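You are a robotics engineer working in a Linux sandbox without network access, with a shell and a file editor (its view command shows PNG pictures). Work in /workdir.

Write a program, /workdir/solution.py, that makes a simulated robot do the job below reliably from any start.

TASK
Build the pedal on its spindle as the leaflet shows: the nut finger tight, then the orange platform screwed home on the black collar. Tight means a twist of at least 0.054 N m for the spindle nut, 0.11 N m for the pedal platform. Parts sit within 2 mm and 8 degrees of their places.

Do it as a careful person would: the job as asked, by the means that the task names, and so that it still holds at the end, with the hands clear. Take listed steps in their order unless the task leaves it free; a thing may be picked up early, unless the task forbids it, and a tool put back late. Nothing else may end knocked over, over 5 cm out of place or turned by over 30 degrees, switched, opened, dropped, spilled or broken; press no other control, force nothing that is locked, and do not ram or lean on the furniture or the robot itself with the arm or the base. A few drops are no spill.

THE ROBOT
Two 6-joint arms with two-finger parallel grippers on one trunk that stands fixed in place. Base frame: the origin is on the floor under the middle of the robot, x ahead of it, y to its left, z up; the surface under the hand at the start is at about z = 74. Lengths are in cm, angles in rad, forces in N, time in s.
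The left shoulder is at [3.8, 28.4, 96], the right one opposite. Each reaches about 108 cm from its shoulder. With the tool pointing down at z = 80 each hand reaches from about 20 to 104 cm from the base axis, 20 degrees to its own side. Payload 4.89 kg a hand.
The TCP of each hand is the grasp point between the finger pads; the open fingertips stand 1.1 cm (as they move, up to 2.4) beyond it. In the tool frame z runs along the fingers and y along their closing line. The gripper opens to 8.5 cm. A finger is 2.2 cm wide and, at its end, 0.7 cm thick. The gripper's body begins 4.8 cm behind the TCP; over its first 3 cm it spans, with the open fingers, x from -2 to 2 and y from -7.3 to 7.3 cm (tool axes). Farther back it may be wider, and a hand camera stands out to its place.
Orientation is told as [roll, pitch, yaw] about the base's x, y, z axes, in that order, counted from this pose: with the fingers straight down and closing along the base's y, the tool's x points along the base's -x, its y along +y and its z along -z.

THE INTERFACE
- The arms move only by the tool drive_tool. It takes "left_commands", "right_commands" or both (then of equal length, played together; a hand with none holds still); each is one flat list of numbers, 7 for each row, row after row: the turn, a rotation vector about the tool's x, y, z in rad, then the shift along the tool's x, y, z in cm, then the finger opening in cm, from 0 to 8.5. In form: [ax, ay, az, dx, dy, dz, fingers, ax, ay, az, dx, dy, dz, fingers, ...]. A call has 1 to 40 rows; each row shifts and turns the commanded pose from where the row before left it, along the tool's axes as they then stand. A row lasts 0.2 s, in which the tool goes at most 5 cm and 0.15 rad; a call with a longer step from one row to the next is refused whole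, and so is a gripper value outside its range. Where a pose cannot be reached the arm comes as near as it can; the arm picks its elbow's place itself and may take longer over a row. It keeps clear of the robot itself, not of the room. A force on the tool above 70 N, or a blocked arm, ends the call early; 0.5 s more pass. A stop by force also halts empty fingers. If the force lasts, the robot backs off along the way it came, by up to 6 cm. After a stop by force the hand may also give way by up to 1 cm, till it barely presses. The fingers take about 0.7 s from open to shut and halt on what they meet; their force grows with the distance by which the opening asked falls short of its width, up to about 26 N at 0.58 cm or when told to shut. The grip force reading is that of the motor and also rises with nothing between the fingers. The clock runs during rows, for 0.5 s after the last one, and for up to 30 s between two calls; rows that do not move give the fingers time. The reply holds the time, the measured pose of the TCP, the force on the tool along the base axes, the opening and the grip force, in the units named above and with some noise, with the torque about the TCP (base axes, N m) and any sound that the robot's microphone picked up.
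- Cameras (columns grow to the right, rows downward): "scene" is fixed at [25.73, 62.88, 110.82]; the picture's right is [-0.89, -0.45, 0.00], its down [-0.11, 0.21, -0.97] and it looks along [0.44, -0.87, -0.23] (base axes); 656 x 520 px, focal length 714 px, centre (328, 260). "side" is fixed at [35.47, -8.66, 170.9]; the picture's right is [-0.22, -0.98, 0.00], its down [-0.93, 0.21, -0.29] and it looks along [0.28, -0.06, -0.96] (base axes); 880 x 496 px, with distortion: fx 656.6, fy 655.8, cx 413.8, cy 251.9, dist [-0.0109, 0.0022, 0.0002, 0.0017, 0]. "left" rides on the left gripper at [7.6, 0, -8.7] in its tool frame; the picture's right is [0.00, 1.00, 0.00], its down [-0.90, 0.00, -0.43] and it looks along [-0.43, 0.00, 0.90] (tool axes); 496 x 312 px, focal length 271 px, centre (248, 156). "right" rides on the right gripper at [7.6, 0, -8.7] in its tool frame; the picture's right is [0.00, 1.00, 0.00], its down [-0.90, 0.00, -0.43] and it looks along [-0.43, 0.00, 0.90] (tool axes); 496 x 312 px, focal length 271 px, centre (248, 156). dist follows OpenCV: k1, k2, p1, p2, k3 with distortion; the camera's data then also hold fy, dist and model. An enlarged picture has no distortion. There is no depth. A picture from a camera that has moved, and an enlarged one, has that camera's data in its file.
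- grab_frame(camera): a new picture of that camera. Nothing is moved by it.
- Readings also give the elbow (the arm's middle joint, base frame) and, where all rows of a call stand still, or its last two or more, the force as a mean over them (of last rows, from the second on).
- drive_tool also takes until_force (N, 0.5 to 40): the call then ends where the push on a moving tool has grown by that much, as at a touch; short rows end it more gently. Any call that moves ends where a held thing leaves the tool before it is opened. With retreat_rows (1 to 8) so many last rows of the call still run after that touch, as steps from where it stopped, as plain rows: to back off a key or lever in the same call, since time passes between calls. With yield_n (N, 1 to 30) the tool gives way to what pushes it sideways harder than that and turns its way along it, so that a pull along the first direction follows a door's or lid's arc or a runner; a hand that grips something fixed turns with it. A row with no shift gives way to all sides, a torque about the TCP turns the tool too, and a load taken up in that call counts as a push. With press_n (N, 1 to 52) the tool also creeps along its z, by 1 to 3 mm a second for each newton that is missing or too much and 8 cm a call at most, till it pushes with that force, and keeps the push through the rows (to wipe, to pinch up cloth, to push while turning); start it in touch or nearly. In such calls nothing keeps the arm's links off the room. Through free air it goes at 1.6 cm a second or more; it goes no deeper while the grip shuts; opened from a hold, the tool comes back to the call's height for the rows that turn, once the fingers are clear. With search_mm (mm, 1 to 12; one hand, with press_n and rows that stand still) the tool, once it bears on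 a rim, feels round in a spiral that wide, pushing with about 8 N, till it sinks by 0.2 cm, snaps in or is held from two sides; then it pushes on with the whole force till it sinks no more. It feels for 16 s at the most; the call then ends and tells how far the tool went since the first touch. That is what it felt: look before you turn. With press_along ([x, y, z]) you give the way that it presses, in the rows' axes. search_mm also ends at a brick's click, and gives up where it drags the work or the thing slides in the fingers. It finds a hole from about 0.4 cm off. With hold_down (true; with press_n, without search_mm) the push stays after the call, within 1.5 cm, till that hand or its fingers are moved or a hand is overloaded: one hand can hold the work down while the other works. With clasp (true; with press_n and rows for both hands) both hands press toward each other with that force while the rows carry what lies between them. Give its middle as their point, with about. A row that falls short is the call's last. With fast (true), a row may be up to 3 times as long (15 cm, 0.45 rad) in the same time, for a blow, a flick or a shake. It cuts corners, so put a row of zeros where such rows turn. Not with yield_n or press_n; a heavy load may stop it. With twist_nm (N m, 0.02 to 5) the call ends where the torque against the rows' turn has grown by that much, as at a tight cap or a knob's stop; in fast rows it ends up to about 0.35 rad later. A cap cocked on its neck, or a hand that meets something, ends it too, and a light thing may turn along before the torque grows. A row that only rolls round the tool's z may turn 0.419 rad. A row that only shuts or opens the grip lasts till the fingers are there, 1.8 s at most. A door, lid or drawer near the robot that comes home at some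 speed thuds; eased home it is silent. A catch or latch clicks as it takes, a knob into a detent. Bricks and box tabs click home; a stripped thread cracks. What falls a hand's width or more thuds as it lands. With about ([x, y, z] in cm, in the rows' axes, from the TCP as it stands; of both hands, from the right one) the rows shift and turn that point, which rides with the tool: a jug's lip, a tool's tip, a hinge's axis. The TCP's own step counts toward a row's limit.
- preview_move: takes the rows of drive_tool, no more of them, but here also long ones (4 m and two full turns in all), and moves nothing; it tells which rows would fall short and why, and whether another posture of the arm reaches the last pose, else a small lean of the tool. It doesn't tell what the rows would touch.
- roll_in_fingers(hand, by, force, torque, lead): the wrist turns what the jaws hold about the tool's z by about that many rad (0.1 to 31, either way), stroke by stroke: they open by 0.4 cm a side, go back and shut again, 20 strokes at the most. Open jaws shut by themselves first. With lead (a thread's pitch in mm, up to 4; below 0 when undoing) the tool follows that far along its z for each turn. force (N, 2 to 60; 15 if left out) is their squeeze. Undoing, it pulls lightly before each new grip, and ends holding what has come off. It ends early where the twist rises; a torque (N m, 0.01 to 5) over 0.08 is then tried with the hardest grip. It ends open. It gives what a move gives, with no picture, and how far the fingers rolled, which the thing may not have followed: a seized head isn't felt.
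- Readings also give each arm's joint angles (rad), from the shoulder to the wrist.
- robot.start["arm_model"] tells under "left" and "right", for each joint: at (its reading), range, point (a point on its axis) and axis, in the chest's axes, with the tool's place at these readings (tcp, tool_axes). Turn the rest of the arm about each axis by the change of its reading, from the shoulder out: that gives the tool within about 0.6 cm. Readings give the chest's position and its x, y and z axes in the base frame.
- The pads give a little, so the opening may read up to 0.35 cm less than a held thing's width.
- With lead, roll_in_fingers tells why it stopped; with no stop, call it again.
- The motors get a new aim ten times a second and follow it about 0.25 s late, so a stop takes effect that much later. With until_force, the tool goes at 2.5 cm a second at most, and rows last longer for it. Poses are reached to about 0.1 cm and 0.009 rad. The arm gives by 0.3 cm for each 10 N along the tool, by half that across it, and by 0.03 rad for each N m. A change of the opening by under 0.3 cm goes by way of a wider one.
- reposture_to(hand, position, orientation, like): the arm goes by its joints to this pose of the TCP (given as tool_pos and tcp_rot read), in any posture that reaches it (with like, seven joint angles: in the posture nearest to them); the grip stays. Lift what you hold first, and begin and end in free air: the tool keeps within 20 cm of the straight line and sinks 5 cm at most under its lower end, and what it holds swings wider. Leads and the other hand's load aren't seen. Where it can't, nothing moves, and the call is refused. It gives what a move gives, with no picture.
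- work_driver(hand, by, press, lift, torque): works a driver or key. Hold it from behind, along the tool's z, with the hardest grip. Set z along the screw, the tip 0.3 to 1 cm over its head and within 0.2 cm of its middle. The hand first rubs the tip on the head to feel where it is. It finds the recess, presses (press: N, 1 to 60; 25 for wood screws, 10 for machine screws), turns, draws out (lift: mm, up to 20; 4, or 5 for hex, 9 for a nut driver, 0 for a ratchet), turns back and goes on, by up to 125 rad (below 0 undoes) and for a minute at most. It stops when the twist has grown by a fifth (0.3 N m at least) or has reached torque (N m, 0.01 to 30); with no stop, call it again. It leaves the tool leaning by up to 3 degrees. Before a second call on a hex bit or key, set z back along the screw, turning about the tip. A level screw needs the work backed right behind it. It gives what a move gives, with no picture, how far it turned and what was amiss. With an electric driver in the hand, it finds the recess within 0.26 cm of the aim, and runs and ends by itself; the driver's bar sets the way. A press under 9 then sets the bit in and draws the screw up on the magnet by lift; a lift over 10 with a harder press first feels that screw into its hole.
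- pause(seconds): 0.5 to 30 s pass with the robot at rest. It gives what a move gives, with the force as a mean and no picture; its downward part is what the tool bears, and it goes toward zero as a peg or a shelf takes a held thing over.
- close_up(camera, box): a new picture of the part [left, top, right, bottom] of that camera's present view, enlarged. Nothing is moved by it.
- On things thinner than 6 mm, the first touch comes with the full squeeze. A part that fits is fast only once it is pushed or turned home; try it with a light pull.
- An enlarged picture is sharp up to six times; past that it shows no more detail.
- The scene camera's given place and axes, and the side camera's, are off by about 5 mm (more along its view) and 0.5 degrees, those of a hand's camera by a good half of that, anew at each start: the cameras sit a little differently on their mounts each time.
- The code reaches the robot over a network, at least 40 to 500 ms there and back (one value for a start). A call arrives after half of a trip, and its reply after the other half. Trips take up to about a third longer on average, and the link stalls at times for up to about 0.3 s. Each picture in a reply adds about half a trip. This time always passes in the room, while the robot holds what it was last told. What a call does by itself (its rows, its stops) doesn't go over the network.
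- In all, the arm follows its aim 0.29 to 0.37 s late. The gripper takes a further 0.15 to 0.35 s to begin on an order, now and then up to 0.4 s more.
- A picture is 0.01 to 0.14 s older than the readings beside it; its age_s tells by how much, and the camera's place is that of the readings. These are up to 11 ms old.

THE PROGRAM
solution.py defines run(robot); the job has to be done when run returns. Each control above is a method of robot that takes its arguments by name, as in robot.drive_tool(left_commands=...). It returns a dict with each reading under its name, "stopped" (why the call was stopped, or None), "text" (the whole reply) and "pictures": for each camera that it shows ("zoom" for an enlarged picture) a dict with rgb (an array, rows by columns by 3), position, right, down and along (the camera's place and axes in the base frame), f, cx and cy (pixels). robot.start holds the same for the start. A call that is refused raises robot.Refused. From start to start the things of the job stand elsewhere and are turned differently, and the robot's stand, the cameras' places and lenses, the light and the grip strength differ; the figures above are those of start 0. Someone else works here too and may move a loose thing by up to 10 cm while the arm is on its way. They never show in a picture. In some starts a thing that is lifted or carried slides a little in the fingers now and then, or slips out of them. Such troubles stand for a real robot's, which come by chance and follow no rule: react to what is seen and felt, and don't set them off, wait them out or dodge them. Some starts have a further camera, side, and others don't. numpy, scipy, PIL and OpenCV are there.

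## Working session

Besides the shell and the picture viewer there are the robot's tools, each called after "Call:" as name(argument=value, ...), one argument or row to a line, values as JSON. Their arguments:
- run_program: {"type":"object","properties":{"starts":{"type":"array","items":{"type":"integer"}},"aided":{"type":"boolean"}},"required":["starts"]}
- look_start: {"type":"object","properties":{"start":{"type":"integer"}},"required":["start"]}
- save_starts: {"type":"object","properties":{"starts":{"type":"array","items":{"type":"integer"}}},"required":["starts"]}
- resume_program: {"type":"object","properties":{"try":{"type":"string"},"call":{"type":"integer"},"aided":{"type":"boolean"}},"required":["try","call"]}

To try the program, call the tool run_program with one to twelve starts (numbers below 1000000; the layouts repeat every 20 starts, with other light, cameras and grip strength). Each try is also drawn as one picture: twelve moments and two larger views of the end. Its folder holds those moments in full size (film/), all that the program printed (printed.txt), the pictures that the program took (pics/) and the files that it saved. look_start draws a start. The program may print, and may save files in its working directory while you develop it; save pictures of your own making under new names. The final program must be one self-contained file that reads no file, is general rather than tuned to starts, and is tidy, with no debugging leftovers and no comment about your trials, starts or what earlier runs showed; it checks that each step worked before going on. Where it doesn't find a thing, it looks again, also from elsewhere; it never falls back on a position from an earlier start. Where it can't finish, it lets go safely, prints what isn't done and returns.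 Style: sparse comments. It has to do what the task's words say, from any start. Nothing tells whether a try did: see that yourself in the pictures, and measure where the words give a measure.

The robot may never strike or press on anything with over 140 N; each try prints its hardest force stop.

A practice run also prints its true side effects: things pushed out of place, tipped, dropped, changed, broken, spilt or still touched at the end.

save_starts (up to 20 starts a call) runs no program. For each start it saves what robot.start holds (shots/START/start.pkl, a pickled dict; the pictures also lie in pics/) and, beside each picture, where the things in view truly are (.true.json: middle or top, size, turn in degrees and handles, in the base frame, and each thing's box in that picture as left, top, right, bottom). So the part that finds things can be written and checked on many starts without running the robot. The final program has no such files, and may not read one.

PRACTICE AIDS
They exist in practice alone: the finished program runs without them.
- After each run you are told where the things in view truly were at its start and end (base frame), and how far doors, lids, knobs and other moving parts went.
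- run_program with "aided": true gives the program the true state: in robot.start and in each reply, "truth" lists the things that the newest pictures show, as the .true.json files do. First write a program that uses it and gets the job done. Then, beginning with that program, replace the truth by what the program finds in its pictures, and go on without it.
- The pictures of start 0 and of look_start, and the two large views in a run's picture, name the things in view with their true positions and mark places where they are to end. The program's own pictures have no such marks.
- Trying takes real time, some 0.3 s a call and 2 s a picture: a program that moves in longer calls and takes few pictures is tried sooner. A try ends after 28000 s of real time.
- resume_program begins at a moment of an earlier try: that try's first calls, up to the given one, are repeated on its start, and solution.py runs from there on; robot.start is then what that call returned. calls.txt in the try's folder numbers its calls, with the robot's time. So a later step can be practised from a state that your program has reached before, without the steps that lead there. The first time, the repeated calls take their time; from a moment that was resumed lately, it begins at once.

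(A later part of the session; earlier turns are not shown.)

```bash
cd /workdir; cat src/20_plates.py src/30_survey.py; cat devrun.py; cat tools/dev_solution.py tools/drop_solution.py; ls tools runs
```

```text
# ---- The stand and the trays, found by their corner screws

SCREW_Z, SCREW_R, SCREW_HEAD = 74.9, .375, .1
PLATES = {'stand': (6.4, 8.4), 'small parts': (14.4, 9.4), 'large parts': (14.4, 11.4)}
CORNERS = np.array([[-1, -1], [1, -1], [1, 1], [-1, 1]]) / 2


def ring_kernel(inner, outer, cell):
    n = int(outer / cell + 1)
    r = np.hypot(*np.mgrid[-n:n + 1, -n:n + 1]) * cell
    kernel = np.clip((outer - r) / cell + .5, 0, 1) * np.clip((r - inner) / cell + .5, 0, 1)
    return (kernel / kernel.sum()).astype(np.float32)


def peaks(score, floor, spacing, most):
    top = (score >= cv2.dilate(score, np.ones((spacing, spacing), np.uint8))) & (score > floor)
    found = np.argwhere(top)
    return found[np.argsort(-score[top])[:most]]


def find_screws(view):
    """Places of bright, screw-sized dots on an even, darker ground."""
    cell = .12
    grid = level_grid((30, 105), (-65, 65), SCREW_Z, cell)
    pixels = view.project(grid)
    level = view.sample(pixels, np.log(view.rgb.min(2) + 12))
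    ring = ring_kernel(.62, .8, cell)
    ground = cv2.filter2D(level, -1, ring)
    spread = np.sqrt(np.maximum(cv2.filter2D(level ** 2, -1, ring) - ground ** 2, 0))
    score = cv2.filter2D(level, -1, ring_kernel(-1, .36, cell)) - ground - 1.5 * spread
    score[~view.inside(pixels, 4)] = 0
    return grid[tuple(peaks(score, .1, 7, 120).T)]


def centre_screw(view, guess):
    """The pixel at the middle of the screw head near this place, or None if its rim is not whole."""
    angles = np.linspace(0, 2 * np.pi, 32, endpoint=False)
    spokes = np.stack([np.cos(angles), np.sin(angles), 0 * angles], -1)
    radii = np.linspace(.2, .66, 24)
    grey, middle = view.rgb.min(2), np.array(guess, float)
    for _ in range(4):
        pixels = view.project(middle + spokes[:, None] * radii[:, None])
        if not view.inside(pixels).all():
            return None
        fall = np.maximum(-np.diff(view.sample(pixels, grey), axis=1), 0) ** 3 + 1e-6
        rim = fall @ (radii[1:] + radii[:-1]) / 2 / fall.sum(1)
        shift = 2 * rim @ spokes / len(rim)
        middle += shift
    if np.std(rim - spokes @ shift) > .04 or abs(rim.mean() - SCREW_R) > .1:
        return None
    return view.project(middle)


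class Plate:
    """A plate that is screwed to the table at its four corners."""

    def __init__(self, name, middle, yaw):
        self.name, self.middle, self.yaw = name, np.array(middle, float), yaw
        self.pitch = np.array(PLATES[name])

    def place(self, xy):
        xy = np.asarray(xy, float)
        return self.middle + xy[..., :1] * heading(self.yaw) + xy[..., 1:] * heading(self.yaw + np.pi / 2)

    def screws(self):
        return self.place(CORNERS * self.pitch)

    def corners(self, margin=0.):
        return self.place(CORNERS * (self.pitch + 1.6 + 2 * margin))

    def covers(self, point, margin=0.):
        local = (point - self.middle) @ rot(UP * self.yaw)
        return np.all(abs(local[..., :2]) < self.pitch / 2 + .8 + margin, -1)

    def border(self):
        along = np.linspace(.15, .85, 8)[:, None, None]
        return self.screws() * along + np.roll(self.screws(), 1, 0) * (1 - along)

    def looks_right(self, view):
        pixels = view.project(self.border())
        seen = view.inside(pixels)
        if seen.mean() < .5:
            return False
        red, green, blue = np.log(view.sample(pixels)[seen] + 5).T
        if self.name == 'stand':
            return np.mean((blue - red > .3) & (blue > green)) > .55
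        return np.mean((abs(blue - red) < .45) & (abs(2 * green - blue - red) < .25) & (green < 5)) > .55


def find_plates(view):
    """Every plate of which this view shows at least three screws, as (screws seen, plate)."""
    dots = find_screws(view)
    apart = np.linalg.norm(dots[:, None] - dots, axis=-1)
    found = []
    for name, (a, b) in PLATES.items():
        for corner, first in np.argwhere(abs(apart - a) < .35):
            fits = (abs(apart[corner] - b) < .35) & (abs(apart[first] - np.hypot(a, b)) < .4)
            for second in np.flatnonzero(fits):
                side = dots[first] - dots[corner]
                plate = Plate(name, (dots[first] + dots[second]) / 2, wrap(bearing_of(side), np.pi))
                count = np.sum(np.linalg.norm(plate.screws()[:, None] - dots, axis=-1).min(1) < .45)
                if plate.looks_right(view):
                    found.append((count, plate))
    return found


def best_plate(sightings, name, near=None):
    """The plate of this name that was seen most often and most fully."""
    named = [(n, p) for n, p in sightings if p.name == name and (near is None or apart(p.middle, near) < 30)]

    def votes(plate):
        return sum(n - 2.5 for n, p in named if apart(p.middle, plate.middle) < 1.2)
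    return max((p for _, p in named), key=votes, default=None)


def calibrate(arms, views, plates):
    """Fits the two cameras' mounts and the plates' places to the screws in these views."""
    def unpack(x):
        for arm, mount in zip(arms, x[1:15].reshape(2, 7)):
            arm.mount = mount
        for view in views:
            view.set_mount(view.arm.mount)
        for plate, (px, py, yaw) in zip(plates, x[15:].reshape(-1, 3)):
            plate.middle, plate.yaw = np.array([px, py, x[0]]), yaw
        return np.concatenate([plate.screws() for plate in plates])

    def misfit(x):
        screws = unpack(x)
        errors = [(view.project(screws[k]) - pixel) * FOCAL / view.f for view, k, pixel in marks]
        return np.r_[np.ravel(errors), .1 * (x - first) / slack]

    first = np.r_[SCREW_Z, np.zeros(14), np.ravel([[*p.middle[:2], p.yaw] for p in plates])]
    slack = np.r_[.3, [.02, .02, .02, .5, .5, .5, .01] * 2, [2., 2., .1] * len(plates)]
    x, dots = first, [find_screws(view) for view in views]
    for rough in (True, False):
        screws, marks = unpack(x), []
        for (view, seen), (k, screw) in itertools.product(zip(views, dots), enumerate(screws)):
            guess = min(seen, key=lambda dot: apart(dot, screw)) if rough and len(seen) else screw
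            pixel = centre_screw(view, guess) if apart(guess, screw) < 1 else None
            if pixel is not None:
                marks.append((view, k, pixel))
        if any(sum(view.arm is arm and k < 4 for view, k, _ in marks) < 8 for arm in arms):
            return False
        fit = least_squares(misfit, x, loss='soft_l1' if rough else 'cauchy', f_scale=.3, x_scale=slack)
        x = fit.x
    unpack(x)
    return np.median(abs(fit.fun[:2 * len(marks)])) < .35


def balance_colours(arm, views, trays):
    """Takes the colour that the trays have in this arm's camera as its neutral grey."""
    points, samples = np.concatenate([tray.border() for tray in trays]), []
    for view in views:
        if view.arm is arm:
            pixels = view.project(points)
            samples.append(view.sample(pixels)[view.inside(pixels) & (view.sample(pixels, view.past_fingers()) > .9)])
    arm.grey = np.median(np.log(np.concatenate(samples) + 4), 0)


"""Dev wrapper: traces calls of the program and logs pictures."""
import functools, time, traceback, pickle, builtins, numpy as np
OUT=[]
def print(*a): OUT.append(' '.join(str(x) for x in a))
def fmt(x):
    n=type(x).__name__
    if n=='Part':
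        return f"<{x.kind.name} {np.round(x.middle,2).tolist()} tilt{np.degrees(x.tilt):.0f} yaw{np.degrees(np.arctan2(x.axes[1,0],x.axes[0,0])):.0f} m{x.match:.2f} e{x.evidence:.1f}>"
    if n in('Kind','Hexagon','Frame'): return x.name
    if n=='Grasp': return f"G({np.round(x.tcp,2).tolist()} {fmt(x.axes)} w{x.width:.2f} op{x.opening:.2f})"
    if n in('Hand','Arm'): return x.side
    if isinstance(x,np.ndarray):
        if x.shape==(3,3):
            yaw=np.arctan2(-x[0,1],x[1,1]); return f"yp({yaw:.2f},{np.arctan2(-x[0,2]*np.cos(yaw)-x[1,2]*np.sin(yaw),-x[2,2]):.2f})"
        return str(np.round(x,2).tolist()) if x.size<8 else f'arr{x.shape}'
    if isinstance(x,(float,np.floating)): return f'{x:.3f}'
    if isinstance(x,(list,tuple)): return '['+', '.join(fmt(i) for i in x[:7])+(f' ..{len(x)}' if len(x)>7 else '')+']'
    if isinstance(x,str): return x[:70]
    if x is None or isinstance(x,(int,bool,np.bool_)): return str(x)
    return n
class Spy:
    def __init__(s,robot):
        s._r=robot; s.start=robot.start; s.Refused=robot.Refused; s.log=[]; s.stack=[]; s.n=0; s.seen={}
        s.last={k:v for k,v in robot.start.items() if k not in('pictures','arm_model','truth','text')}
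        s.truth=robot.start.get('truth')
    def __getattr__(s,name):
        f=getattr(s._r,name)
        def call(**k):
            s.n+=1; r=f(**k)
            s.last.update({a:b for a,b in r.items() if a not in('pictures','arm_model','truth','text')})
            snd=[l for l in r['text'].split('\n') if 'sound' in l.lower()]
            if snd: print('      SOUND',snd)
            if r.get('stopped') and 'as much as was asked' not in r['stopped'] and 'sank and bears' not in r['stopped']: print('      STOP',name,r['stopped'][:230])
            for c,p in (r.get('pictures') or {}).items():
                s.truth=r.get('truth')
                s.log.append(dict(p,cam=k.get('camera'),read=dict(s.last),truth=r.get('truth'),tag='/'.join(s.stack[-2:]),n=s.n))
            return r
        return call
def short(t): return f"{t['name'].split()[-1]} {t['centre']} y{t['yaw']:.0f} t{t['tilt']}"
def install(P,spy,trace,quiet=()):
    def wrap(owner,name):
        f=getattr(owner,name)
        @functools.wraps(f)
        def g(*a,**k):
            d=len(spy.stack); hand=a[0] if a and type(a[0]).__name__=='Hand' else None
            args=', '.join(fmt(x) for x in a if x is not hand and type(x).__name__ not in('Job','Bench','Relief'))
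            head=f"{' '*d}{hand.side[0]+'.' if hand else ''}{name}({args[:170]}{' '+fmt(list(k.items())) if k else ''})"
            if name not in quiet: print(f"n{spy.n} t{spy.last['clock']:.0f} {head}")
            spy.stack.append(name); t=time.process_time(); n0=len(spy.log)
            try: r=f(*a,**k)
            except BaseException as e:
                print(f"n{spy.n} {head} RAISED {type(e).__name__} {str(e)[:150]}"); raise
            finally: spy.stack.pop()
            out=f"n{spy.n} t{spy.last['clock']:.0f} {head if name in quiet else ' '*d+name} -> {fmt(r)}"
            if hand:
                h=hand.side; L=spy.last
                out+=f" | at {L[h+'_tool_pos']} d{(hand.pose()[0]-hand.aim).round(2).tolist()} F{L[h+'_contact_force']} Tz{L[h+'_wrist_torque'][2]} gap{L[h+'_finger_gap']}/{L[h+'_grip_force']}"
                if hand.load and name in('take','search'): out+=f" load{hand.load.middle.round(2).tolist()} bot{(hand.held().bottom()-hand.bench.spindle(0)).round(2).tolist()}"
            if len(spy.log)>n0 and name not in('survey','stack','fetch','screw_nut','screw_platform'): out+=f" pic{len(spy.log)-1}"
            if type(r).__name__=='Part' and spy.truth:
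                tt=[t for t in spy.truth if r.kind.name in t['name']]
                if tt: out+=' TRUE '+short(min(tt,key=lambda t:np.linalg.norm(t['centre']-r.middle)))
            if time.process_time()-t>3 and name in quiet: out+=f' cpu{time.process_time()-t:.0f}'
            print(out); return r
        setattr(owner,name,g)
    for n in trace:
        owner=next((o for o in(P.Job,P.Hand,P) if hasattr(o,n)),None)
        if owner is not None: wrap(owner,n)
LOUD='stack screw_nut screw_platform pick set_down start_thread screw_home align'.split()
QUIET='bring_over_spindle survey calibrate examine detect take search slide_on recover fetch inspect roll tighten repose run_down hold_collar release_collar grip_hub grip'.split()
def main(robot,P,body=None,loud=(),quiet=()):
    spy=Spy(robot); jobs=[]
    init=P.Job.__init__
    def i2(s,r): init(s,r); jobs.append(s)
    P.Job.__init__=i2
    install(P,spy,LOUD+QUIET+list(loud)+list(quiet),QUIET+list(quiet))
    try: (body or P.run)(spy)
    except Exception: print(traceback.format_exc()); builtins.print(traceback.format_exc()[-300:])
    finally:
        j=jobs[0] if jobs else None; st=None
        if j is not None and j.bench is not None:
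            st=dict(plates=[(p.name,p.middle,p.yaw) for p in j.bench.plates],clutter=j.bench.clutter.astype(np.float16),margin=j.bench.margin.astype(np.float16),cams={h.side:(h.mount,h.grey) for h in j.hands})
            print('PLATES',[(p.middle.round(3).tolist(),round(p.yaw,4)) for p in j.bench.plates])
        pickle.dump(dict(log=spy.log,state=st),open('log.pkl','wb'))
        print('END clock',spy.last['clock'],'calls',spy.n,'pics',len(spy.log)); builtins.print(OUT[-1]); open('trace.txt','w').write('\n'.join(OUT)+'\n')
def restore(P,robot,run):
    """A Job with the calibration of an earlier try."""
    st=pickle.load(open(f'/workdir/runs/{run}/log.pkl','rb'))['state']
    job=P.Job(robot); plates=[P.Plate(*p) for p in st['plates']]
    old=P.Bench.map_ground; P.Bench.map_ground=lambda s,v: (st['clutter'].astype(float),st['margin'].astype(float))
    job.bench=job.left.bench=job.right.bench=P.Bench(plates,[]); P.Bench.map_ground=old
    for h in job.hands: h.mount,h.grey=st['cams'][h.side]
    return job
def true_of(spy,name,near):
    tt=[t for t in spy.truth or [] if name in t['name']]
    return short(min(tt,key=lambda t:np.linalg.norm(np.array(t['centre'])-near))) if tt else None
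def carry_on(P,spy,done,stop=7,run=None):
    """Goes on from a state in which `done` parts sit on the spindle."""
    job=restore(P,spy,run) if run else P.Job(spy)
    seats=P.STACK+[(P.NUT,P.NUT_SEAT),(P.PLATFORM,P.PLATFORM_SEAT)]
    for h in job.hands: h.fingers(8.5)
    job.todo=job.todo[done:]
    if not run: job.survey()
    job.bench.fitted=[P.Part(k,job.bench.spindle(s+k.half),np.eye(3)) for k,s in seats[:done]]
    try:
        for k,s in seats[done:stop]:
            if k is P.NUT: job.left.park(); job.screw_nut()
            elif k is P.PLATFORM: job.screw_platform()
            else: job.stack(k,s)
            job.todo.remove(k)
    except (P.GiveUp,P.Mishap) as e: print('GAVE UP',e); builtins.print('GAVE UP',e)
    return job
def inject(P,spy,rng,plan):
    """Practice only: drops the load at a random row of its carry; plan = {kind name: times}."""
    drive=P.Arm.drive; pick=P.Hand.pick; sd=P.Hand.set_down; state=dict(left=None)
    def pick2(h,part,grasp):
        state['left']=None
        if plan.get(part.kind.name,0)>0 and abs(P.yaw_and_pitch(grasp.axes)[1])<.01 and part.tilt<.01:
            state['left']=int(rng.integers(*((9,32) if part.kind is P.PLATFORM else (5,22))))
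        return pick(h,part,grasp)
    def drive2(h,rows,**o):
        if getattr(h,'load',None) and state['left'] is not None and not o:
            if state['left']>=len(rows): state['left']-=len(rows)-1
            else:
                k=state['left']; state['left']=None; plan[h.load.kind.name]-=1
                rows=rows[:k]+[list(r[:6])+[h.load.width+1.] for r in rows[k:k+3]]
                drive(h,rows); drive(h,[[0]*6+[0]])
                print('      DROP',h.load.kind.name,'at',(h.pose()[0]-h.bench.spindle(0)).round(1).tolist())
                return 'injected: the held thing left the tool'
        elif o and getattr(h,'load',None): state['left']=None
        return drive(h,rows,**o)
    P.Arm.drive=drive2; P.Hand.pick=pick2
def drop_test(P,spy,plan,kinds=range(7)):
    """Drops and fetches again; a part that cannot be fetched is skipped."""
    rng=np.random.default_rng(int(abs(spy.start['left_tool_pos'][0]*1e4+spy.start['right_tool_pos'][1]*1e3))+plan.pop('seed',0))
    inject(P,spy,rng,plan); job=P.Job(spy); job.survey()
    seats=P.STACK+[(P.NUT,P.NUT_SEAT),(P.PLATFORM,P.PLATFORM_SEAT)]
    for i,(k,s) in enumerate(seats):
        h=job.left if i<5 else job.right
        if i==5: job.left.park()
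        if i not in kinds: continue
        try:
            if i<5: job.mount(h,k,s,lambda: h.slide_on((P.STEP if s<P.STEP else P.TIP)-.5),job.bench.trays[0])
            elif i==5: job.mount(h,k,s,lambda: h.start_thread(job.yaw_from_shoulder(2.7),5*np.pi/3),job.bench.trays[1])
            else: job.mount(h,k,s,lambda: h.slide_on(P.TIP-1),job.bench.trays[1])
            print('RESULT',k.name,'ok')
        except (P.GiveUp,P.Mishap) as e:
            print('RESULT',k.name,'FAILED',e); builtins.print('FAILED',k.name,e)
            try: job.recover(h)
            except Exception: h.let_go()
        job.todo.remove(k)
def platform_drops(P,spy,times,seed=0,stack=True):
    """The whole job, but the platform is taken off the spindle again and dropped along its usual way."""
    rng=np.random.default_rng(int(abs(spy.start['left_tool_pos'][0]*1e4+spy.start['right_tool_pos'][1]*1e3))+seed)
    mount=P.Job.mount
    def mount2(job,h,kind,seat,put_on,tray):
        part=mount(job,h,kind,seat,put_on,tray)
        b=job.bench
        for _ in range(times if kind is P.PLATFORM else 0):
            job.grip_hub(part,1.5); h.load=P.Load(part,*h.pose(),h.read('finger_gap')); b.fitted.pop()
            peg=b.pegs[-2].place; f=rng.uniform(-.25,1.)
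            try:
                h.move(h.aim+7*P.UP,step=.7)
                h.travel(*h.load.upright_at(peg+(6.5 if f<0 else 14.5)*P.UP,0))
                path=h.route(*h.load.upright_at(b.spindle(P.TIP+1.5),0)); rows=h.rows_for(path); n=len(rows)
                k=int(rng.integers(0,5)) if f<0 else int(rng.integers(1,n-2))
                h.drive(rows[:k]+[list(r[:6])+[h.load.width+1.] for r in rows[k:k+3]])
            except P.Mishap as e: print('      real slip',e)
            h.aim,h.aim_axes=h.pose(); h.fingers(0)
            print('      DROP platform at',(h.pose()[0]-b.spindle(0)).round(1).tolist())
            fetch=P.Hand.fetch
            def once(s,*a):
                P.Hand.fetch=fetch; raise P.Mishap('injected')
            P.Hand.fetch=once
            try: part=mount(job,h,kind,seat,put_on,tray); print('RESULT platform ok')
            except P.GiveUp as e: print('RESULT platform FAILED',e); raise
        return part
    P.Job.mount=mount2
    if not stack: P.PLATFORM_SEAT=5.55; P.Job.stack=P.Job.screw_nut=lambda *a: None; P.Job.screw_platform=lambda j: j.mount(j.right,P.PLATFORM,P.PLATFORM_SEAT,lambda: j.right.slide_on(P.TIP-2.3),j.bench.trays[1])
    P.run(spy)
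import sys; sys.path.insert(0,'/workdir')
import prog, devrun
def run(robot): devrun.main(robot, prog)
import sys; sys.path.insert(0,'/workdir')
import prog, devrun
lo=prog.Bench.lookouts
prog.Bench.lookouts=lambda s,near: lo(s,near)[:9]
def run(robot): devrun.main(robot, prog, lambda spy: devrun.drop_test(prog,spy,dict(seal=1,collar=1,bearing=2,sleeve=1,nut=1,platform=1)))
runs:
002_start0
004_start0
005_start0
006_start0
007_start0
008_start0
009_start0
010_start0
011_start0
012_start11
012_start14
012_start15
012_start18
013_start0
014_start0
015_start0
016_start0
016_start1
016_start11
016_start14
016_start15
016_start16
016_start18
016_start19
016_start2
016_start3
016_start4
016_start5
017_start18
018_start18
019_start18
020_start1
020_start10
020_start11
020_start12
020_start14
020_start15
020_start18
020_start4
020_start6
020_start7
020_start8
020_start9
021_start4
022_start4
023_start4
024_start4
025_start0
025_start1
025_start12
025_start13
025_start16
025_start17
025_start19
025_start2
025_start3
025_start5
025_start6
025_start9
026_start44
026_start47
026_start48
026_start50
026_start51
026_start54
026_start55
026_start58
026_start60
026_start61
026_start66
026_start72
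027_start50
028_start50
029_start0
029_start12
029_start13
029_start16
029_start17
029_start2
029_start3
029_start5
029_start7
029_start8
030_start0
030_start12
030_start13
030_start16
030_start17
030_start2
030_start3
030_start5
030_start7
031_start11
031_start2
031_start5
031_start9
032_start14
032_start16
032_start17
032_start2
032_start5
032_start9

tools:
ba0.py
build.sh
dev_solution.py
drop_solution.py
drops.py
fitset.py
ld.py
mont.py
ok.py
pics.py
rawpics.py
rect.py
refit.py
regrasp.py
sub.py
summ.py
t_detect.py
t_fit.py
t_plan.py
t_slide.py
tr.sh
tune.py
```

```bash
cd /workdir; cat tools/tr.sh tools/ok.py tools/ld.py tools/refit.py; grep -h "inspect(" runs/025_start{0,1,2,3}/trace.txt | cut -c1-210 | head -50
```

```text
#!/bin/sh
# usage: tr.sh run pattern [width]
f=/workdir/runs/$1/trace.txt; [ -f $f ] || f=/workdir/runs/$1/printed.txt
grep -E "$2" $f | sed -e 's/stopped in row \([0-9]*\) ([a-z]* hand): the force on the tool changed by as[a-z ]*/FSTOP\1 /' -e 's/\[View, View, View\]//' -e 's/\[[a-z, ]*platform\],* *//' -e 's/, /,/g' | cut -c1-${3:-230}
"""usage: ok.py prefix ; summarises traces"""
import sys,glob,re,os
for d in sorted(glob.glob(f'/workdir/runs/{sys.argv[1]}_start*'),key=lambda s:int(s.split('start')[1])):
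    f=d+'/trace.txt'
    if not os.path.exists(f): print(d, open(d+'/printed.txt').read()[:200]); continue
    T=open(f).read(); tw=re.findall(r'tighten\(([\d.]+), [\d.]+\) -> ([\d.]+).*?/([\d.]+)',T)
    print('==',os.path.basename(d),'twists',[(b,c) for a,b,c in tw],T.strip().split('\n')[-1][:60], open(d+'/printed.txt').read().split('END')[0][:200])
    last=None
    for l in T.split('\n'):
        if ('RAISED' in l and 'nut had to be moved' not in l) or 'SOUND' in l or ('STOP' in l and 'torque grew' not in l and 'held thing left' not in l):
            n=l.split()[0]
            if n==last and 'RAISED' in l: continue
            last=n; print('   ',re.sub(r', G\(.*?\) op[\d.]+\)|; the commanded.*','',l.strip())[:int(sys.argv[2]) if len(sys.argv)>2 else 190])
import sys,pickle; sys.path.insert(0,'/workdir')
import numpy as np, cv2
import prog
from prog import *
def load(run):
    return pickle.load(open(f'/workdir/runs/{run}/log.pkl','rb'))
def mkview(p,mount=None):
    a=Arm(None,p['cam'],p['read'])
    if mount is not None: a.mount=mount
    v=View(a,p); v.tag=p['tag']; v.truth=p['truth']; v.side=p['cam']; v.n=p.get('n'); return v
def bench_of(D):
    st=D['state']
    plates=[Plate(*p) for p in st['plates']]
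    views=[view_of(D,i) for i,p in enumerate(D['log']) if p['tag']=='survey']
    return Bench(plates,views)
def view_of(D,i):
    p=D['log'][i]; a=Arm(None,p['cam'],p['read']); a.mount,a.grey=D['state']['cams'][p['cam']]
    v=View(a,p); v.tag=p['tag']; v.truth=p['truth']; v.side=p['cam']; v.n=p.get('n'); v.zoom=p['f']/271; return v
def draw(v,parts,col=(0,255,255)):
    im=v.rgb[:,:,::-1].astype(np.uint8).copy()
    for part in parts:
        pts,_=part.kind.outline((v.origin-part.middle)@part.axes)
        for x,y in v.project(part.middle+pts@part.axes.T): cv2.circle(im,(int(round(x)),int(round(y))),1,col,-1)
    return im
"""usage: refit.py kind run... : refits the examine views of non-upright parts"""
import sys,re,time; sys.path.insert(0,'/workdir/tools')
from ld import *
from devrun import fmt,short
from multiprocessing import Pool
kind=[k for k in KINDS if k.name==sys.argv[1]][0]
import os; ALL=os.environ.get("ALL")
def one(run):
    D=load(run); b=bench_of(D); out=[]
    for l in open(f'/workdir/runs/{run}/trace.txt'):
        m=re.search(r'examine\(<%s (\[.*?\]) tilt(\d+).*pic(\d+)'%kind.name,l)
        if not m or not ALL and m.group(2)=="0" and "tilt0" in l.split("->")[1]: continue
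        i=int(m.group(3)); vs=[view_of(D,j) for j in range(i-2,i+1) if 'examine' in D['log'][j]['tag']]
        t=time.process_time(); p=fit_part(kind,np.array(eval(m.group(1))),vs,b)
        tr=[t for t in vs[-1].truth or [] if kind.name in t['name']]
        roll=np.degrees(np.arcsin(p.axes[2,1]))
        out.append(f"{run} {i} {fmt(p)} roll{roll:.0f} col{colour_share(p,vs):.2f} ok{b.allows(p)} | {short(min(tr,key=lambda t:np.linalg.norm(t['centre']-p.middle))) if tr else ''} {time.process_time()-t:.0f}s")
    return out
if __name__=='__main__':
    for o in Pool(2).map(one,sys.argv[2:]): print('\n'.join(o))
n87 t139  l.inspect(seal, 5.550) -> <seal [69.23, -11.97, 80.59] tilt0 yaw-0 m0.47 e4.2> | at [59.02, -17.58, 92.01] d[0.02, -0.03, 0.01] F[1.1, -0.1, -0.4] Tz0.02 gap8.51/0.0 pic28 TRUE seal [69.2, -12.0, 80.6
n123 t203  l.inspect(collar, 5.950) -> <collar [69.18, -11.93, 81.72] tilt2 yaw0 m0.47 e4.9> | at [58.99, -6.5, 93.05] d[-0.01, -0.06, 0.04] F[-0.9, 0.8, -0.2] Tz-0.04 gap8.53/0.0 pic37 TRUE collar [69.2, -11.9
n159 t262  l.inspect(bearing, 7.800) -> <bearing [69.19, -11.98, 82.93] tilt0 yaw0 m0.53 e4.1> | at [58.96, -6.51, 94.19] d[-0.03, -0.07, 0.0] F[0.4, -0.2, 0.1] Tz-0.01 gap8.52/0.0 pic46 TRUE bearing [69.2, -12
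n195 t322  l.inspect(sleeve, 8.300) -> <sleeve [69.2, -11.97, 84.25] tilt1 yaw-0 m0.57 e3.4> | at [58.9, -17.41, 95.55] d[-0.07, 0.09, 0.01] F[0.4, -1.5, 0.2] Tz0.05 gap8.49/0.1 pic55 TRUE sleeve [69.2, -12.0, 
n231 t392  l.inspect(bearing, 10.500) -> <bearing [69.2, -11.98, 85.64] tilt1 yaw-0 m0.52 e3.9> | at [58.89, -17.47, 96.89] d[-0.08, 0.05, 0.0] F[0.5, -0.1, -0.4] Tz0.0 gap8.5/0.1 pic64 TRUE bearing [69.2, -12.
n273 t458  r.inspect(nut, 11.050) -> <nut [69.23, -11.98, 86.73] tilt1 yaw17 m0.58 e2.7> | at [59.0, -17.51, 97.42] d[0.0, 0.02, -0.08] F[0.1, 0.4, 0.9] Tz0.0 gap8.51/0.1 pic73 TRUE nut [69.2, -12.0, 86.7] y139
n347 t583  r.inspect(nut, 11.050) -> <nut [69.24, -11.96, 86.26] tilt3 yaw19 m0.51 e2.2> | at [58.95, -6.45, 97.44] d[-0.03, -0.02, -0.07] F[0.3, -0.4, 0.0] Tz0.0 gap8.49/0.1 pic75 TRUE nut [69.2, -12.0, 86.2] 
n414 t706  r.inspect(platform, 6.950) -> <platform [69.22, -11.91, 87.21] tilt1 yaw49 m0.60 e37.4> | at [59.05, -6.4, 98.18] d[0.04, 0.01, 0.03] F[0.8, 0.2, -0.4] Tz-0.02 gap8.46/0.1 pic91 TRUE platform [69.2, 
n539 t943  r.inspect(platform, 6.950) -> <platform [69.25, -11.95, 86.78] tilt1 yaw48 m0.59 e36.2> | at [59.0, -17.63, 98.13] d[0.0, -0.06, -0.0] F[-0.5, 0.0, -0.2] Tz-0.01 gap8.46/0.0 pic93 TRUE platform [69.2
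n553 t967   r.inspect(platform, 6.950) -> <platform [69.27, -12.01, 86.81] tilt1 yaw-1 m0.59 e40.7> | at [59.04, -17.66, 98.13] d[0.03, -0.08, -0.0] F[-0.6, 0.8, -0.1] Tz-0.01 gap8.54/0.1 pic95 TRUE platform [6
n83 t131  l.inspect(seal, 5.550) -> <seal [64.2, -1.99, 80.59] tilt1 yaw0 m0.44 e3.8> | at [53.95, 3.53, 92.0] d[-0.01, -0.03, 0.02] F[-0.1, 0.4, 1.0] Tz-0.01 gap8.53/0.0 pic26 TRUE seal [64.2, -2.0, 80.6] y-90
n148 t235  l.inspect(collar, 5.950) -> <collar [64.23, -2.0, 81.69] tilt2 yaw0 m0.50 e5.4> | at [54.0, 3.6, 93.0] d[0.02, 0.02, 0.03] F[0.2, 0.4, -0.3] Tz-0.03 gap8.54/0.0 pic42 TRUE collar [64.2, -2.0, 81.7] y
n184 t297  l.inspect(bearing, 7.800) -> <bearing [64.22, -1.97, 82.89] tilt2 yaw-0 m0.50 e3.7> | at [53.98, 3.55, 94.17] d[0.01, -0.02, 0.01] F[-0.2, 1.6, 0.6] Tz-0.02 gap8.54/0.1 pic51 TRUE bearing [64.2, -2.0
n220 t358  l.inspect(sleeve, 8.300) -> <sleeve [64.16, -1.97, 84.24] tilt0 yaw0 m0.59 e3.6> | at [53.94, 3.56, 95.49] d[-0.02, -0.01, -0.02] F[0.2, 0.2, 1.5] Tz0.02 gap8.46/0.0 pic60 TRUE sleeve [64.2, -2.0, 84
n256 t418  l.inspect(bearing, 10.500) -> <bearing [64.23, -1.96, 85.58] tilt1 yaw0 m0.46 e3.2> | at [53.92, -7.53, 96.84] d[-0.03, 0.02, -0.02] F[0.0, 0.1, 0.6] Tz0.01 gap8.5/0.0 pic69 TRUE bearing [64.2, -2.0,
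n334 t542  r.inspect(nut, 11.050) -> <nut [64.14, -2.0, 86.77] tilt2 yaw29 m0.51 e2.2> | at [53.95, -7.58, 97.5] d[-0.01, -0.02, -0.01] F[0.4, 0.2, -0.2] Tz-0.01 gap8.48/0.1 pic85 TRUE nut [64.2, -2.0, 86.7] y1
n413 t671  r.inspect(nut, 11.050) -> <nut [64.24, -1.97, 86.22] tilt5 yaw28 m0.47 e1.9> | at [53.83, 3.46, 97.49] d[-0.1, -0.08, -0.02] F[0.5, 0.0, -0.3] Tz0.02 gap8.5/0.2 pic87 TRUE nut [64.2, -2.0, 86.2] y85 
n450 t750  r.inspect(platform, 6.950) -> <platform [64.26, -1.98, 87.15] tilt1 yaw60 m0.61 e29.4> | at [53.89, 3.56, 98.1] d[-0.06, -0.01, -0.01] F[-0.2, 0.3, 0.5] Tz0.0 gap8.52/0.1 pic96 TRUE platform [64.2, -
n561 t980  r.inspect(platform, 6.950) -> <platform [64.24, -1.96, 86.79] tilt1 yaw67 m0.57 e32.2> | at [53.91, -7.51, 98.14] d[-0.04, 0.03, 0.02] F[-0.8, -0.4, -1.2] Tz0.01 gap8.51/0.1 pic98 TRUE platform [64.2
n575 t1005   r.inspect(platform, 6.950) -> <platform [64.29, -2.0, 86.74] tilt1 yaw-0 m0.59 e41.4> | at [53.96, -7.53, 98.1] d[-0.01, 0.02, -0.01] F[0.3, -0.2, -1.0] Tz0.01 gap8.51/0.1 pic100 TRUE platform [64.
n83 t136  l.inspect(seal, 5.550) -> <seal [64.16, -11.99, 80.65] tilt0 yaw-0 m0.50 e4.8> | at [53.97, -17.45, 91.74] d[-0.02, 0.07, -0.16] F[-0.1, -0.3, -0.5] Tz-0.01 gap8.49/0.0 pic26 TRUE seal [64.2, -12.0, 8
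n119 t199  l.inspect(collar, 5.950) -> <collar [64.26, -11.98, 81.69] tilt1 yaw0 m0.51 e5.6> | at [53.8, -17.55, 92.92] d[-0.14, -0.0, -0.03] F[-0.9, -0.1, 0.2] Tz-0.03 gap8.54/0.0 pic35 TRUE collar [64.2, -12.
n155 t260  l.inspect(bearing, 7.800) -> <bearing [64.22, -11.99, 82.91] tilt1 yaw-0 m0.57 e4.5> | at [53.97, -17.54, 94.04] d[-0.02, 0.01, -0.08] F[0.4, -0.2, 0.4] Tz-0.01 gap8.49/0.0 pic44 TRUE bearing [64.2, 
n191 t316  l.inspect(sleeve, 8.300) -> <sleeve [64.21, -12.0, 84.25] tilt1 yaw-0 m0.59 e3.5> | at [54.04, -6.52, 95.55] d[0.03, -0.07, 0.03] F[0.2, 0.2, 1.4] Tz0.05 gap8.53/0.1 pic53 TRUE sleeve [64.2, -12.0, 8
n227 t373  l.inspect(bearing, 10.500) -> <bearing [64.23, -12.01, 85.6] tilt2 yaw-0 m0.46 e3.2> | at [53.98, -17.52, 96.8] d[-0.01, 0.02, -0.04] F[-0.6, -0.8, 0.5] Tz0.0 gap8.53/0.2 pic62 TRUE bearing [64.2, -1
n309 t498  r.inspect(nut, 11.050) -> <nut [64.22, -11.97, 86.74] tilt1 yaw17 m0.55 e2.4> | at [54.11, -17.56, 97.59] d[0.08, -0.01, 0.06] F[0.6, 1.1, 0.9] Tz-0.01 gap8.51/0.0 pic78 TRUE nut [64.2, -12.0, 86.7] 
n385 t626  r.inspect(nut, 11.050) -> <nut [64.17, -11.98, 86.27] tilt2 yaw20 m0.47 e1.9> | at [54.11, -6.36, 97.61] d[0.08, 0.04, 0.07] F[-0.1, 0.0, -1.1] Tz-0.01 gap8.52/0.1 pic80 TRUE nut [64.2, -12.0, 86.2] 
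n422 t704  r.inspect(platform, 6.950) -> <platform [64.23, -11.92, 87.19] tilt1 yaw51 m0.59 e35.7> | at [53.98, -6.5, 97.97] d[-0.01, -0.05, -0.1] F[0.3, -1.3, 0.4] Tz0.03 gap8.53/0.0 pic89 TRUE platform [64.2,
n542 t939  r.inspect(platform, 6.950) -> <platform [64.23, -11.93, 86.79] tilt1 yaw55 m0.59 e35.3> | at [53.9, -17.67, 98.24] d[-0.07, -0.09, 0.09] F[-0.5, -0.2, 0.5] Tz0.0 gap8.49/0.0 pic91 TRUE platform [64.2
n558 t966   r.inspect(platform, 6.950) -> <platform [64.33, -11.99, 86.79] tilt1 yaw-0 m0.60 e42.2> | at [53.97, -17.34, 98.03] d[-0.02, 0.15, -0.05] F[-0.4, 0.0, 1.1] Tz0.02 gap8.55/0.1 pic93 TRUE platform [64
n83 t144  l.inspect(seal, 5.550) -> <seal [64.22, -2.03, 80.58] tilt1 yaw-0 m0.50 e4.6> | at [53.9, -7.52, 92.08] d[-0.05, 0.03, 0.07] F[0.4, 0.2, -0.6] Tz-0.01 gap8.5/0.0 pic26 TRUE seal [64.2, -2.0, 80.6] y-2
n119 t212  l.inspect(collar, 5.950) -> <collar [64.21, -2.0, 81.67] tilt2 yaw-0 m0.53 e6.1> | at [54.04, 3.48, 93.05] d[0.04, -0.05, 0.06] F[-0.2, 0.0, 0.1] Tz-0.01 gap8.5/0.0 pic35 TRUE collar [64.2, -2.0, 81.
n155 t277  l.inspect(bearing, 7.800) -> <bearing [64.23, -2.01, 82.85] tilt1 yaw0 m0.55 e4.3> | at [53.99, -7.56, 94.17] d[0.01, 0.01, -0.0] F[-0.3, 0.5, 0.0] Tz-0.03 gap8.53/0.0 pic44 TRUE bearing [64.2, -2.0,
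n191 t342  l.inspect(sleeve, 8.300) -> <sleeve [64.2, -2.0, 84.2] tilt1 yaw0 m0.60 e3.6> | at [54.01, 3.5, 95.52] d[0.02, -0.04, -0.0] F[0.7, 0.2, 0.4] Tz-0.04 gap8.47/0.1 pic53 TRUE sleeve [64.2, -2.0, 84.3] y
n227 t405  l.inspect(bearing, 10.500) -> <bearing [64.22, -2.02, 85.6] tilt1 yaw-0 m0.54 e4.2> | at [54.08, 3.53, 96.94] d[0.07, -0.02, 0.05] F[-0.3, -0.5, 0.2] Tz0.0 gap8.55/0.0 pic62 TRUE bearing [64.2, -2.0,
n302 t530  r.inspect(nut, 11.050) -> <nut [64.17, -2.0, 86.75] tilt1 yaw29 m0.57 e2.6> | at [53.97, -7.56, 97.58] d[-0.01, 0.01, 0.04] F[-0.8, 0.5, 0.5] Tz0.01 gap8.5/0.1 pic78 TRUE nut [64.2, -2.0, 86.7] y145 
n377 t660  r.inspect(nut, 11.050) -> <nut [64.2, -2.03, 86.25] tilt4 yaw24 m0.49 e2.0> | at [54.01, 3.5, 97.62] d[0.02, -0.04, 0.07] F[0.0, -0.5, 0.8] Tz0.02 gap8.51/0.1 pic80 TRUE nut [64.2, -2.0, 86.2] y84 t0
n415 t747  r.inspect(platform, 6.950) -> <platform [64.26, -1.95, 87.17] tilt1 yaw62 m0.61 e30.2> | at [53.98, 3.63, 98.12] d[0.0, 0.05, -0.0] F[0.0, -0.1, 0.0] Tz-0.02 gap8.5/0.0 pic89 TRUE platform [64.2, -2.
n537 t993  r.inspect(platform, 6.950) -> <platform [64.14, -2.01, 86.82] tilt1 yaw66 m0.54 e30.0> | at [54.04, -7.57, 98.08] d[0.04, -0.0, -0.03] F[-0.7, 0.0, 1.1] Tz0.01 gap8.51/0.2 pic91 TRUE platform [64.2, 
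n551 t1018   r.inspect(platform, 6.950) -> <platform [64.28, -1.96, 86.75] tilt1 yaw-1 m0.61 e42.8> | at [53.96, -7.6, 98.11] d[-0.01, -0.02, -0.01] F[-0.2, 1.0, -0.1] Tz0.0 gap8.5/0.0 pic93 TRUE platform [64.2
```

```bash
cd /workdir; ls runs/027_start50 runs/028_start50 runs/026_start50; cat runs/028_start50/trace.txt | cut -c1-260 | head -60
```

```text
runs/026_start50:
calls.txt
film
film.png
pics
printed.txt
solution.py

runs/027_start50:
calls.txt
film
film.png
log.pkl
pics
printed.txt
solution.py
trace.txt

runs/028_start50:
calls.txt
film
film.png
log.pkl
pics
printed.txt
solution.py
trace.txt
n31 t467  calibrate([left, right], [View, View, View, View, View, View, View ..12], [Plate, Plate, Plate]) -> True cpu3
n40 t480   colour_spots(platform, View) -> [[68.61, -19.25, 79.91], [81.48, -9.84, 79.91]]
n40 t480   colour_spots(platform, View) -> [[68.81, -19.01, 79.91]]
n40 t480   colour_spots(platform, View) -> yp(2.52,2.91)
n40 t480  detect([platform], [View, View, View]) -> [<platform [67.63, -18.98, 81.11] tilt0 yaw0 m0.49 e24.0>] cpu10
n49 t496  r.examine(<platform [67.63, -18.98, 81.11] tilt0 yaw0 m0.49 e24.0>, [platform]) -> <platform [67.65, -18.97, 81.11] tilt0 yaw0 m0.52 e24.7> | at [65.26, -15.81, 96.76] d[0.08, 0.03, -0.03] F[0.6, -0.1, -0.4] Tz0.01 gap8.53/0.0 pic19 TRUE platform [67
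n50 t502 survey() -> None cpu18
n59 t511   colour_spots(bearing, View) -> arr(4, 3)
n59 t511   colour_spots(bearing, View) -> [[61.99, -0.13, 75.11]]
n59 t511   colour_spots(bearing, View) -> yp(0.67,-2.19)
n59 t511   colour_spots(nut, View) -> arr(4, 3)
n59 t511   colour_spots(nut, View) -> [[61.88, -0.06, 75.21]]
n59 t511   colour_spots(nut, View) -> yp(0.68,-2.19)
n59 t511  detect([bearing, nut], [View, View, View]) -> [<bearing [62.17, -0.13, 75.11] tilt0 yaw0 m0.69 e6.9>]
n68 t522  l.examine(<bearing [62.17, -0.13, 75.11] tilt0 yaw0 m0.69 e6.9>, [bearing, nut]) -> <bearing [62.16, -0.11, 75.11] tilt0 yaw0 m0.75 e7.7> | at [59.73, 3.0, 91.06] d[0.03, 0.0, 0.03] F[0.2, -0.2, -0.4] Tz-0.01 gap8.52/0.1 pic25 TRUE bearing [62.2, -0.
n68 t522  mounting_grasp(<bearing [62.16, -0.11, 75.11] tilt0 yaw0 m0.75 e7.7>) -> None
n68 t522  shifting_grasps(<bearing [62.16, -0.11, 75.11] tilt0 yaw0 m0.75 e7.7>) -> []
n77 t531   colour_spots(bearing, View) -> [[62.06, -0.15, 75.11]]
n77 t531   colour_spots(bearing, View) -> [[62.09, -0.11, 75.11]]
n77 t531   colour_spots(bearing, View) -> [[62.05, -0.0, 75.11]]
n77 t531   colour_spots(nut, View) -> [[61.89, -0.06, 75.21]]
n77 t531   colour_spots(nut, View) -> [[61.83, -0.18, 75.21]]
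n77 t531   colour_spots(nut, View) -> [[61.88, -0.12, 75.21]]
n77 t531  detect([bearing, nut], [View, View, View]) -> [<bearing [62.18, -0.12, 75.11] tilt0 yaw0 m0.67 e6.5>]
n86 t540   colour_spots(bearing, View) -> [[61.98, -0.37, 75.11]]
n86 t540   colour_spots(bearing, View) -> [[62.09, -0.23, 75.11]]
n86 t540   colour_spots(bearing, View) -> [[62.18, -0.28, 75.11]]
n86 t540   colour_spots(nut, View) -> [[61.82, -0.08, 75.21]]
n86 t540   colour_spots(nut, View) -> [[61.83, -0.16, 75.21]]
n86 t540   colour_spots(nut, View) -> [[61.85, -0.01, 75.21]]
n86 t540  detect([bearing, nut], [View, View, View]) -> [<bearing [62.15, -0.13, 75.11] tilt0 yaw0 m0.67 e7.0>]
n86 l.fetch(bearing, [bearing, nut]) RAISED GiveUp no bearing is to be found where the fingers can take it
GAVE UP no bearing is to be found where the fingers can take it
PLATES [([64.167, -2.007, 74.963], np.float64(-0.0001)), ([63.177, 13.987, 74.963], np.float64(0.0001)), ([64.164, -19.005, 74.963], np.float64(0.0006))]
END clock 540.4 calls 86 pics 32
```

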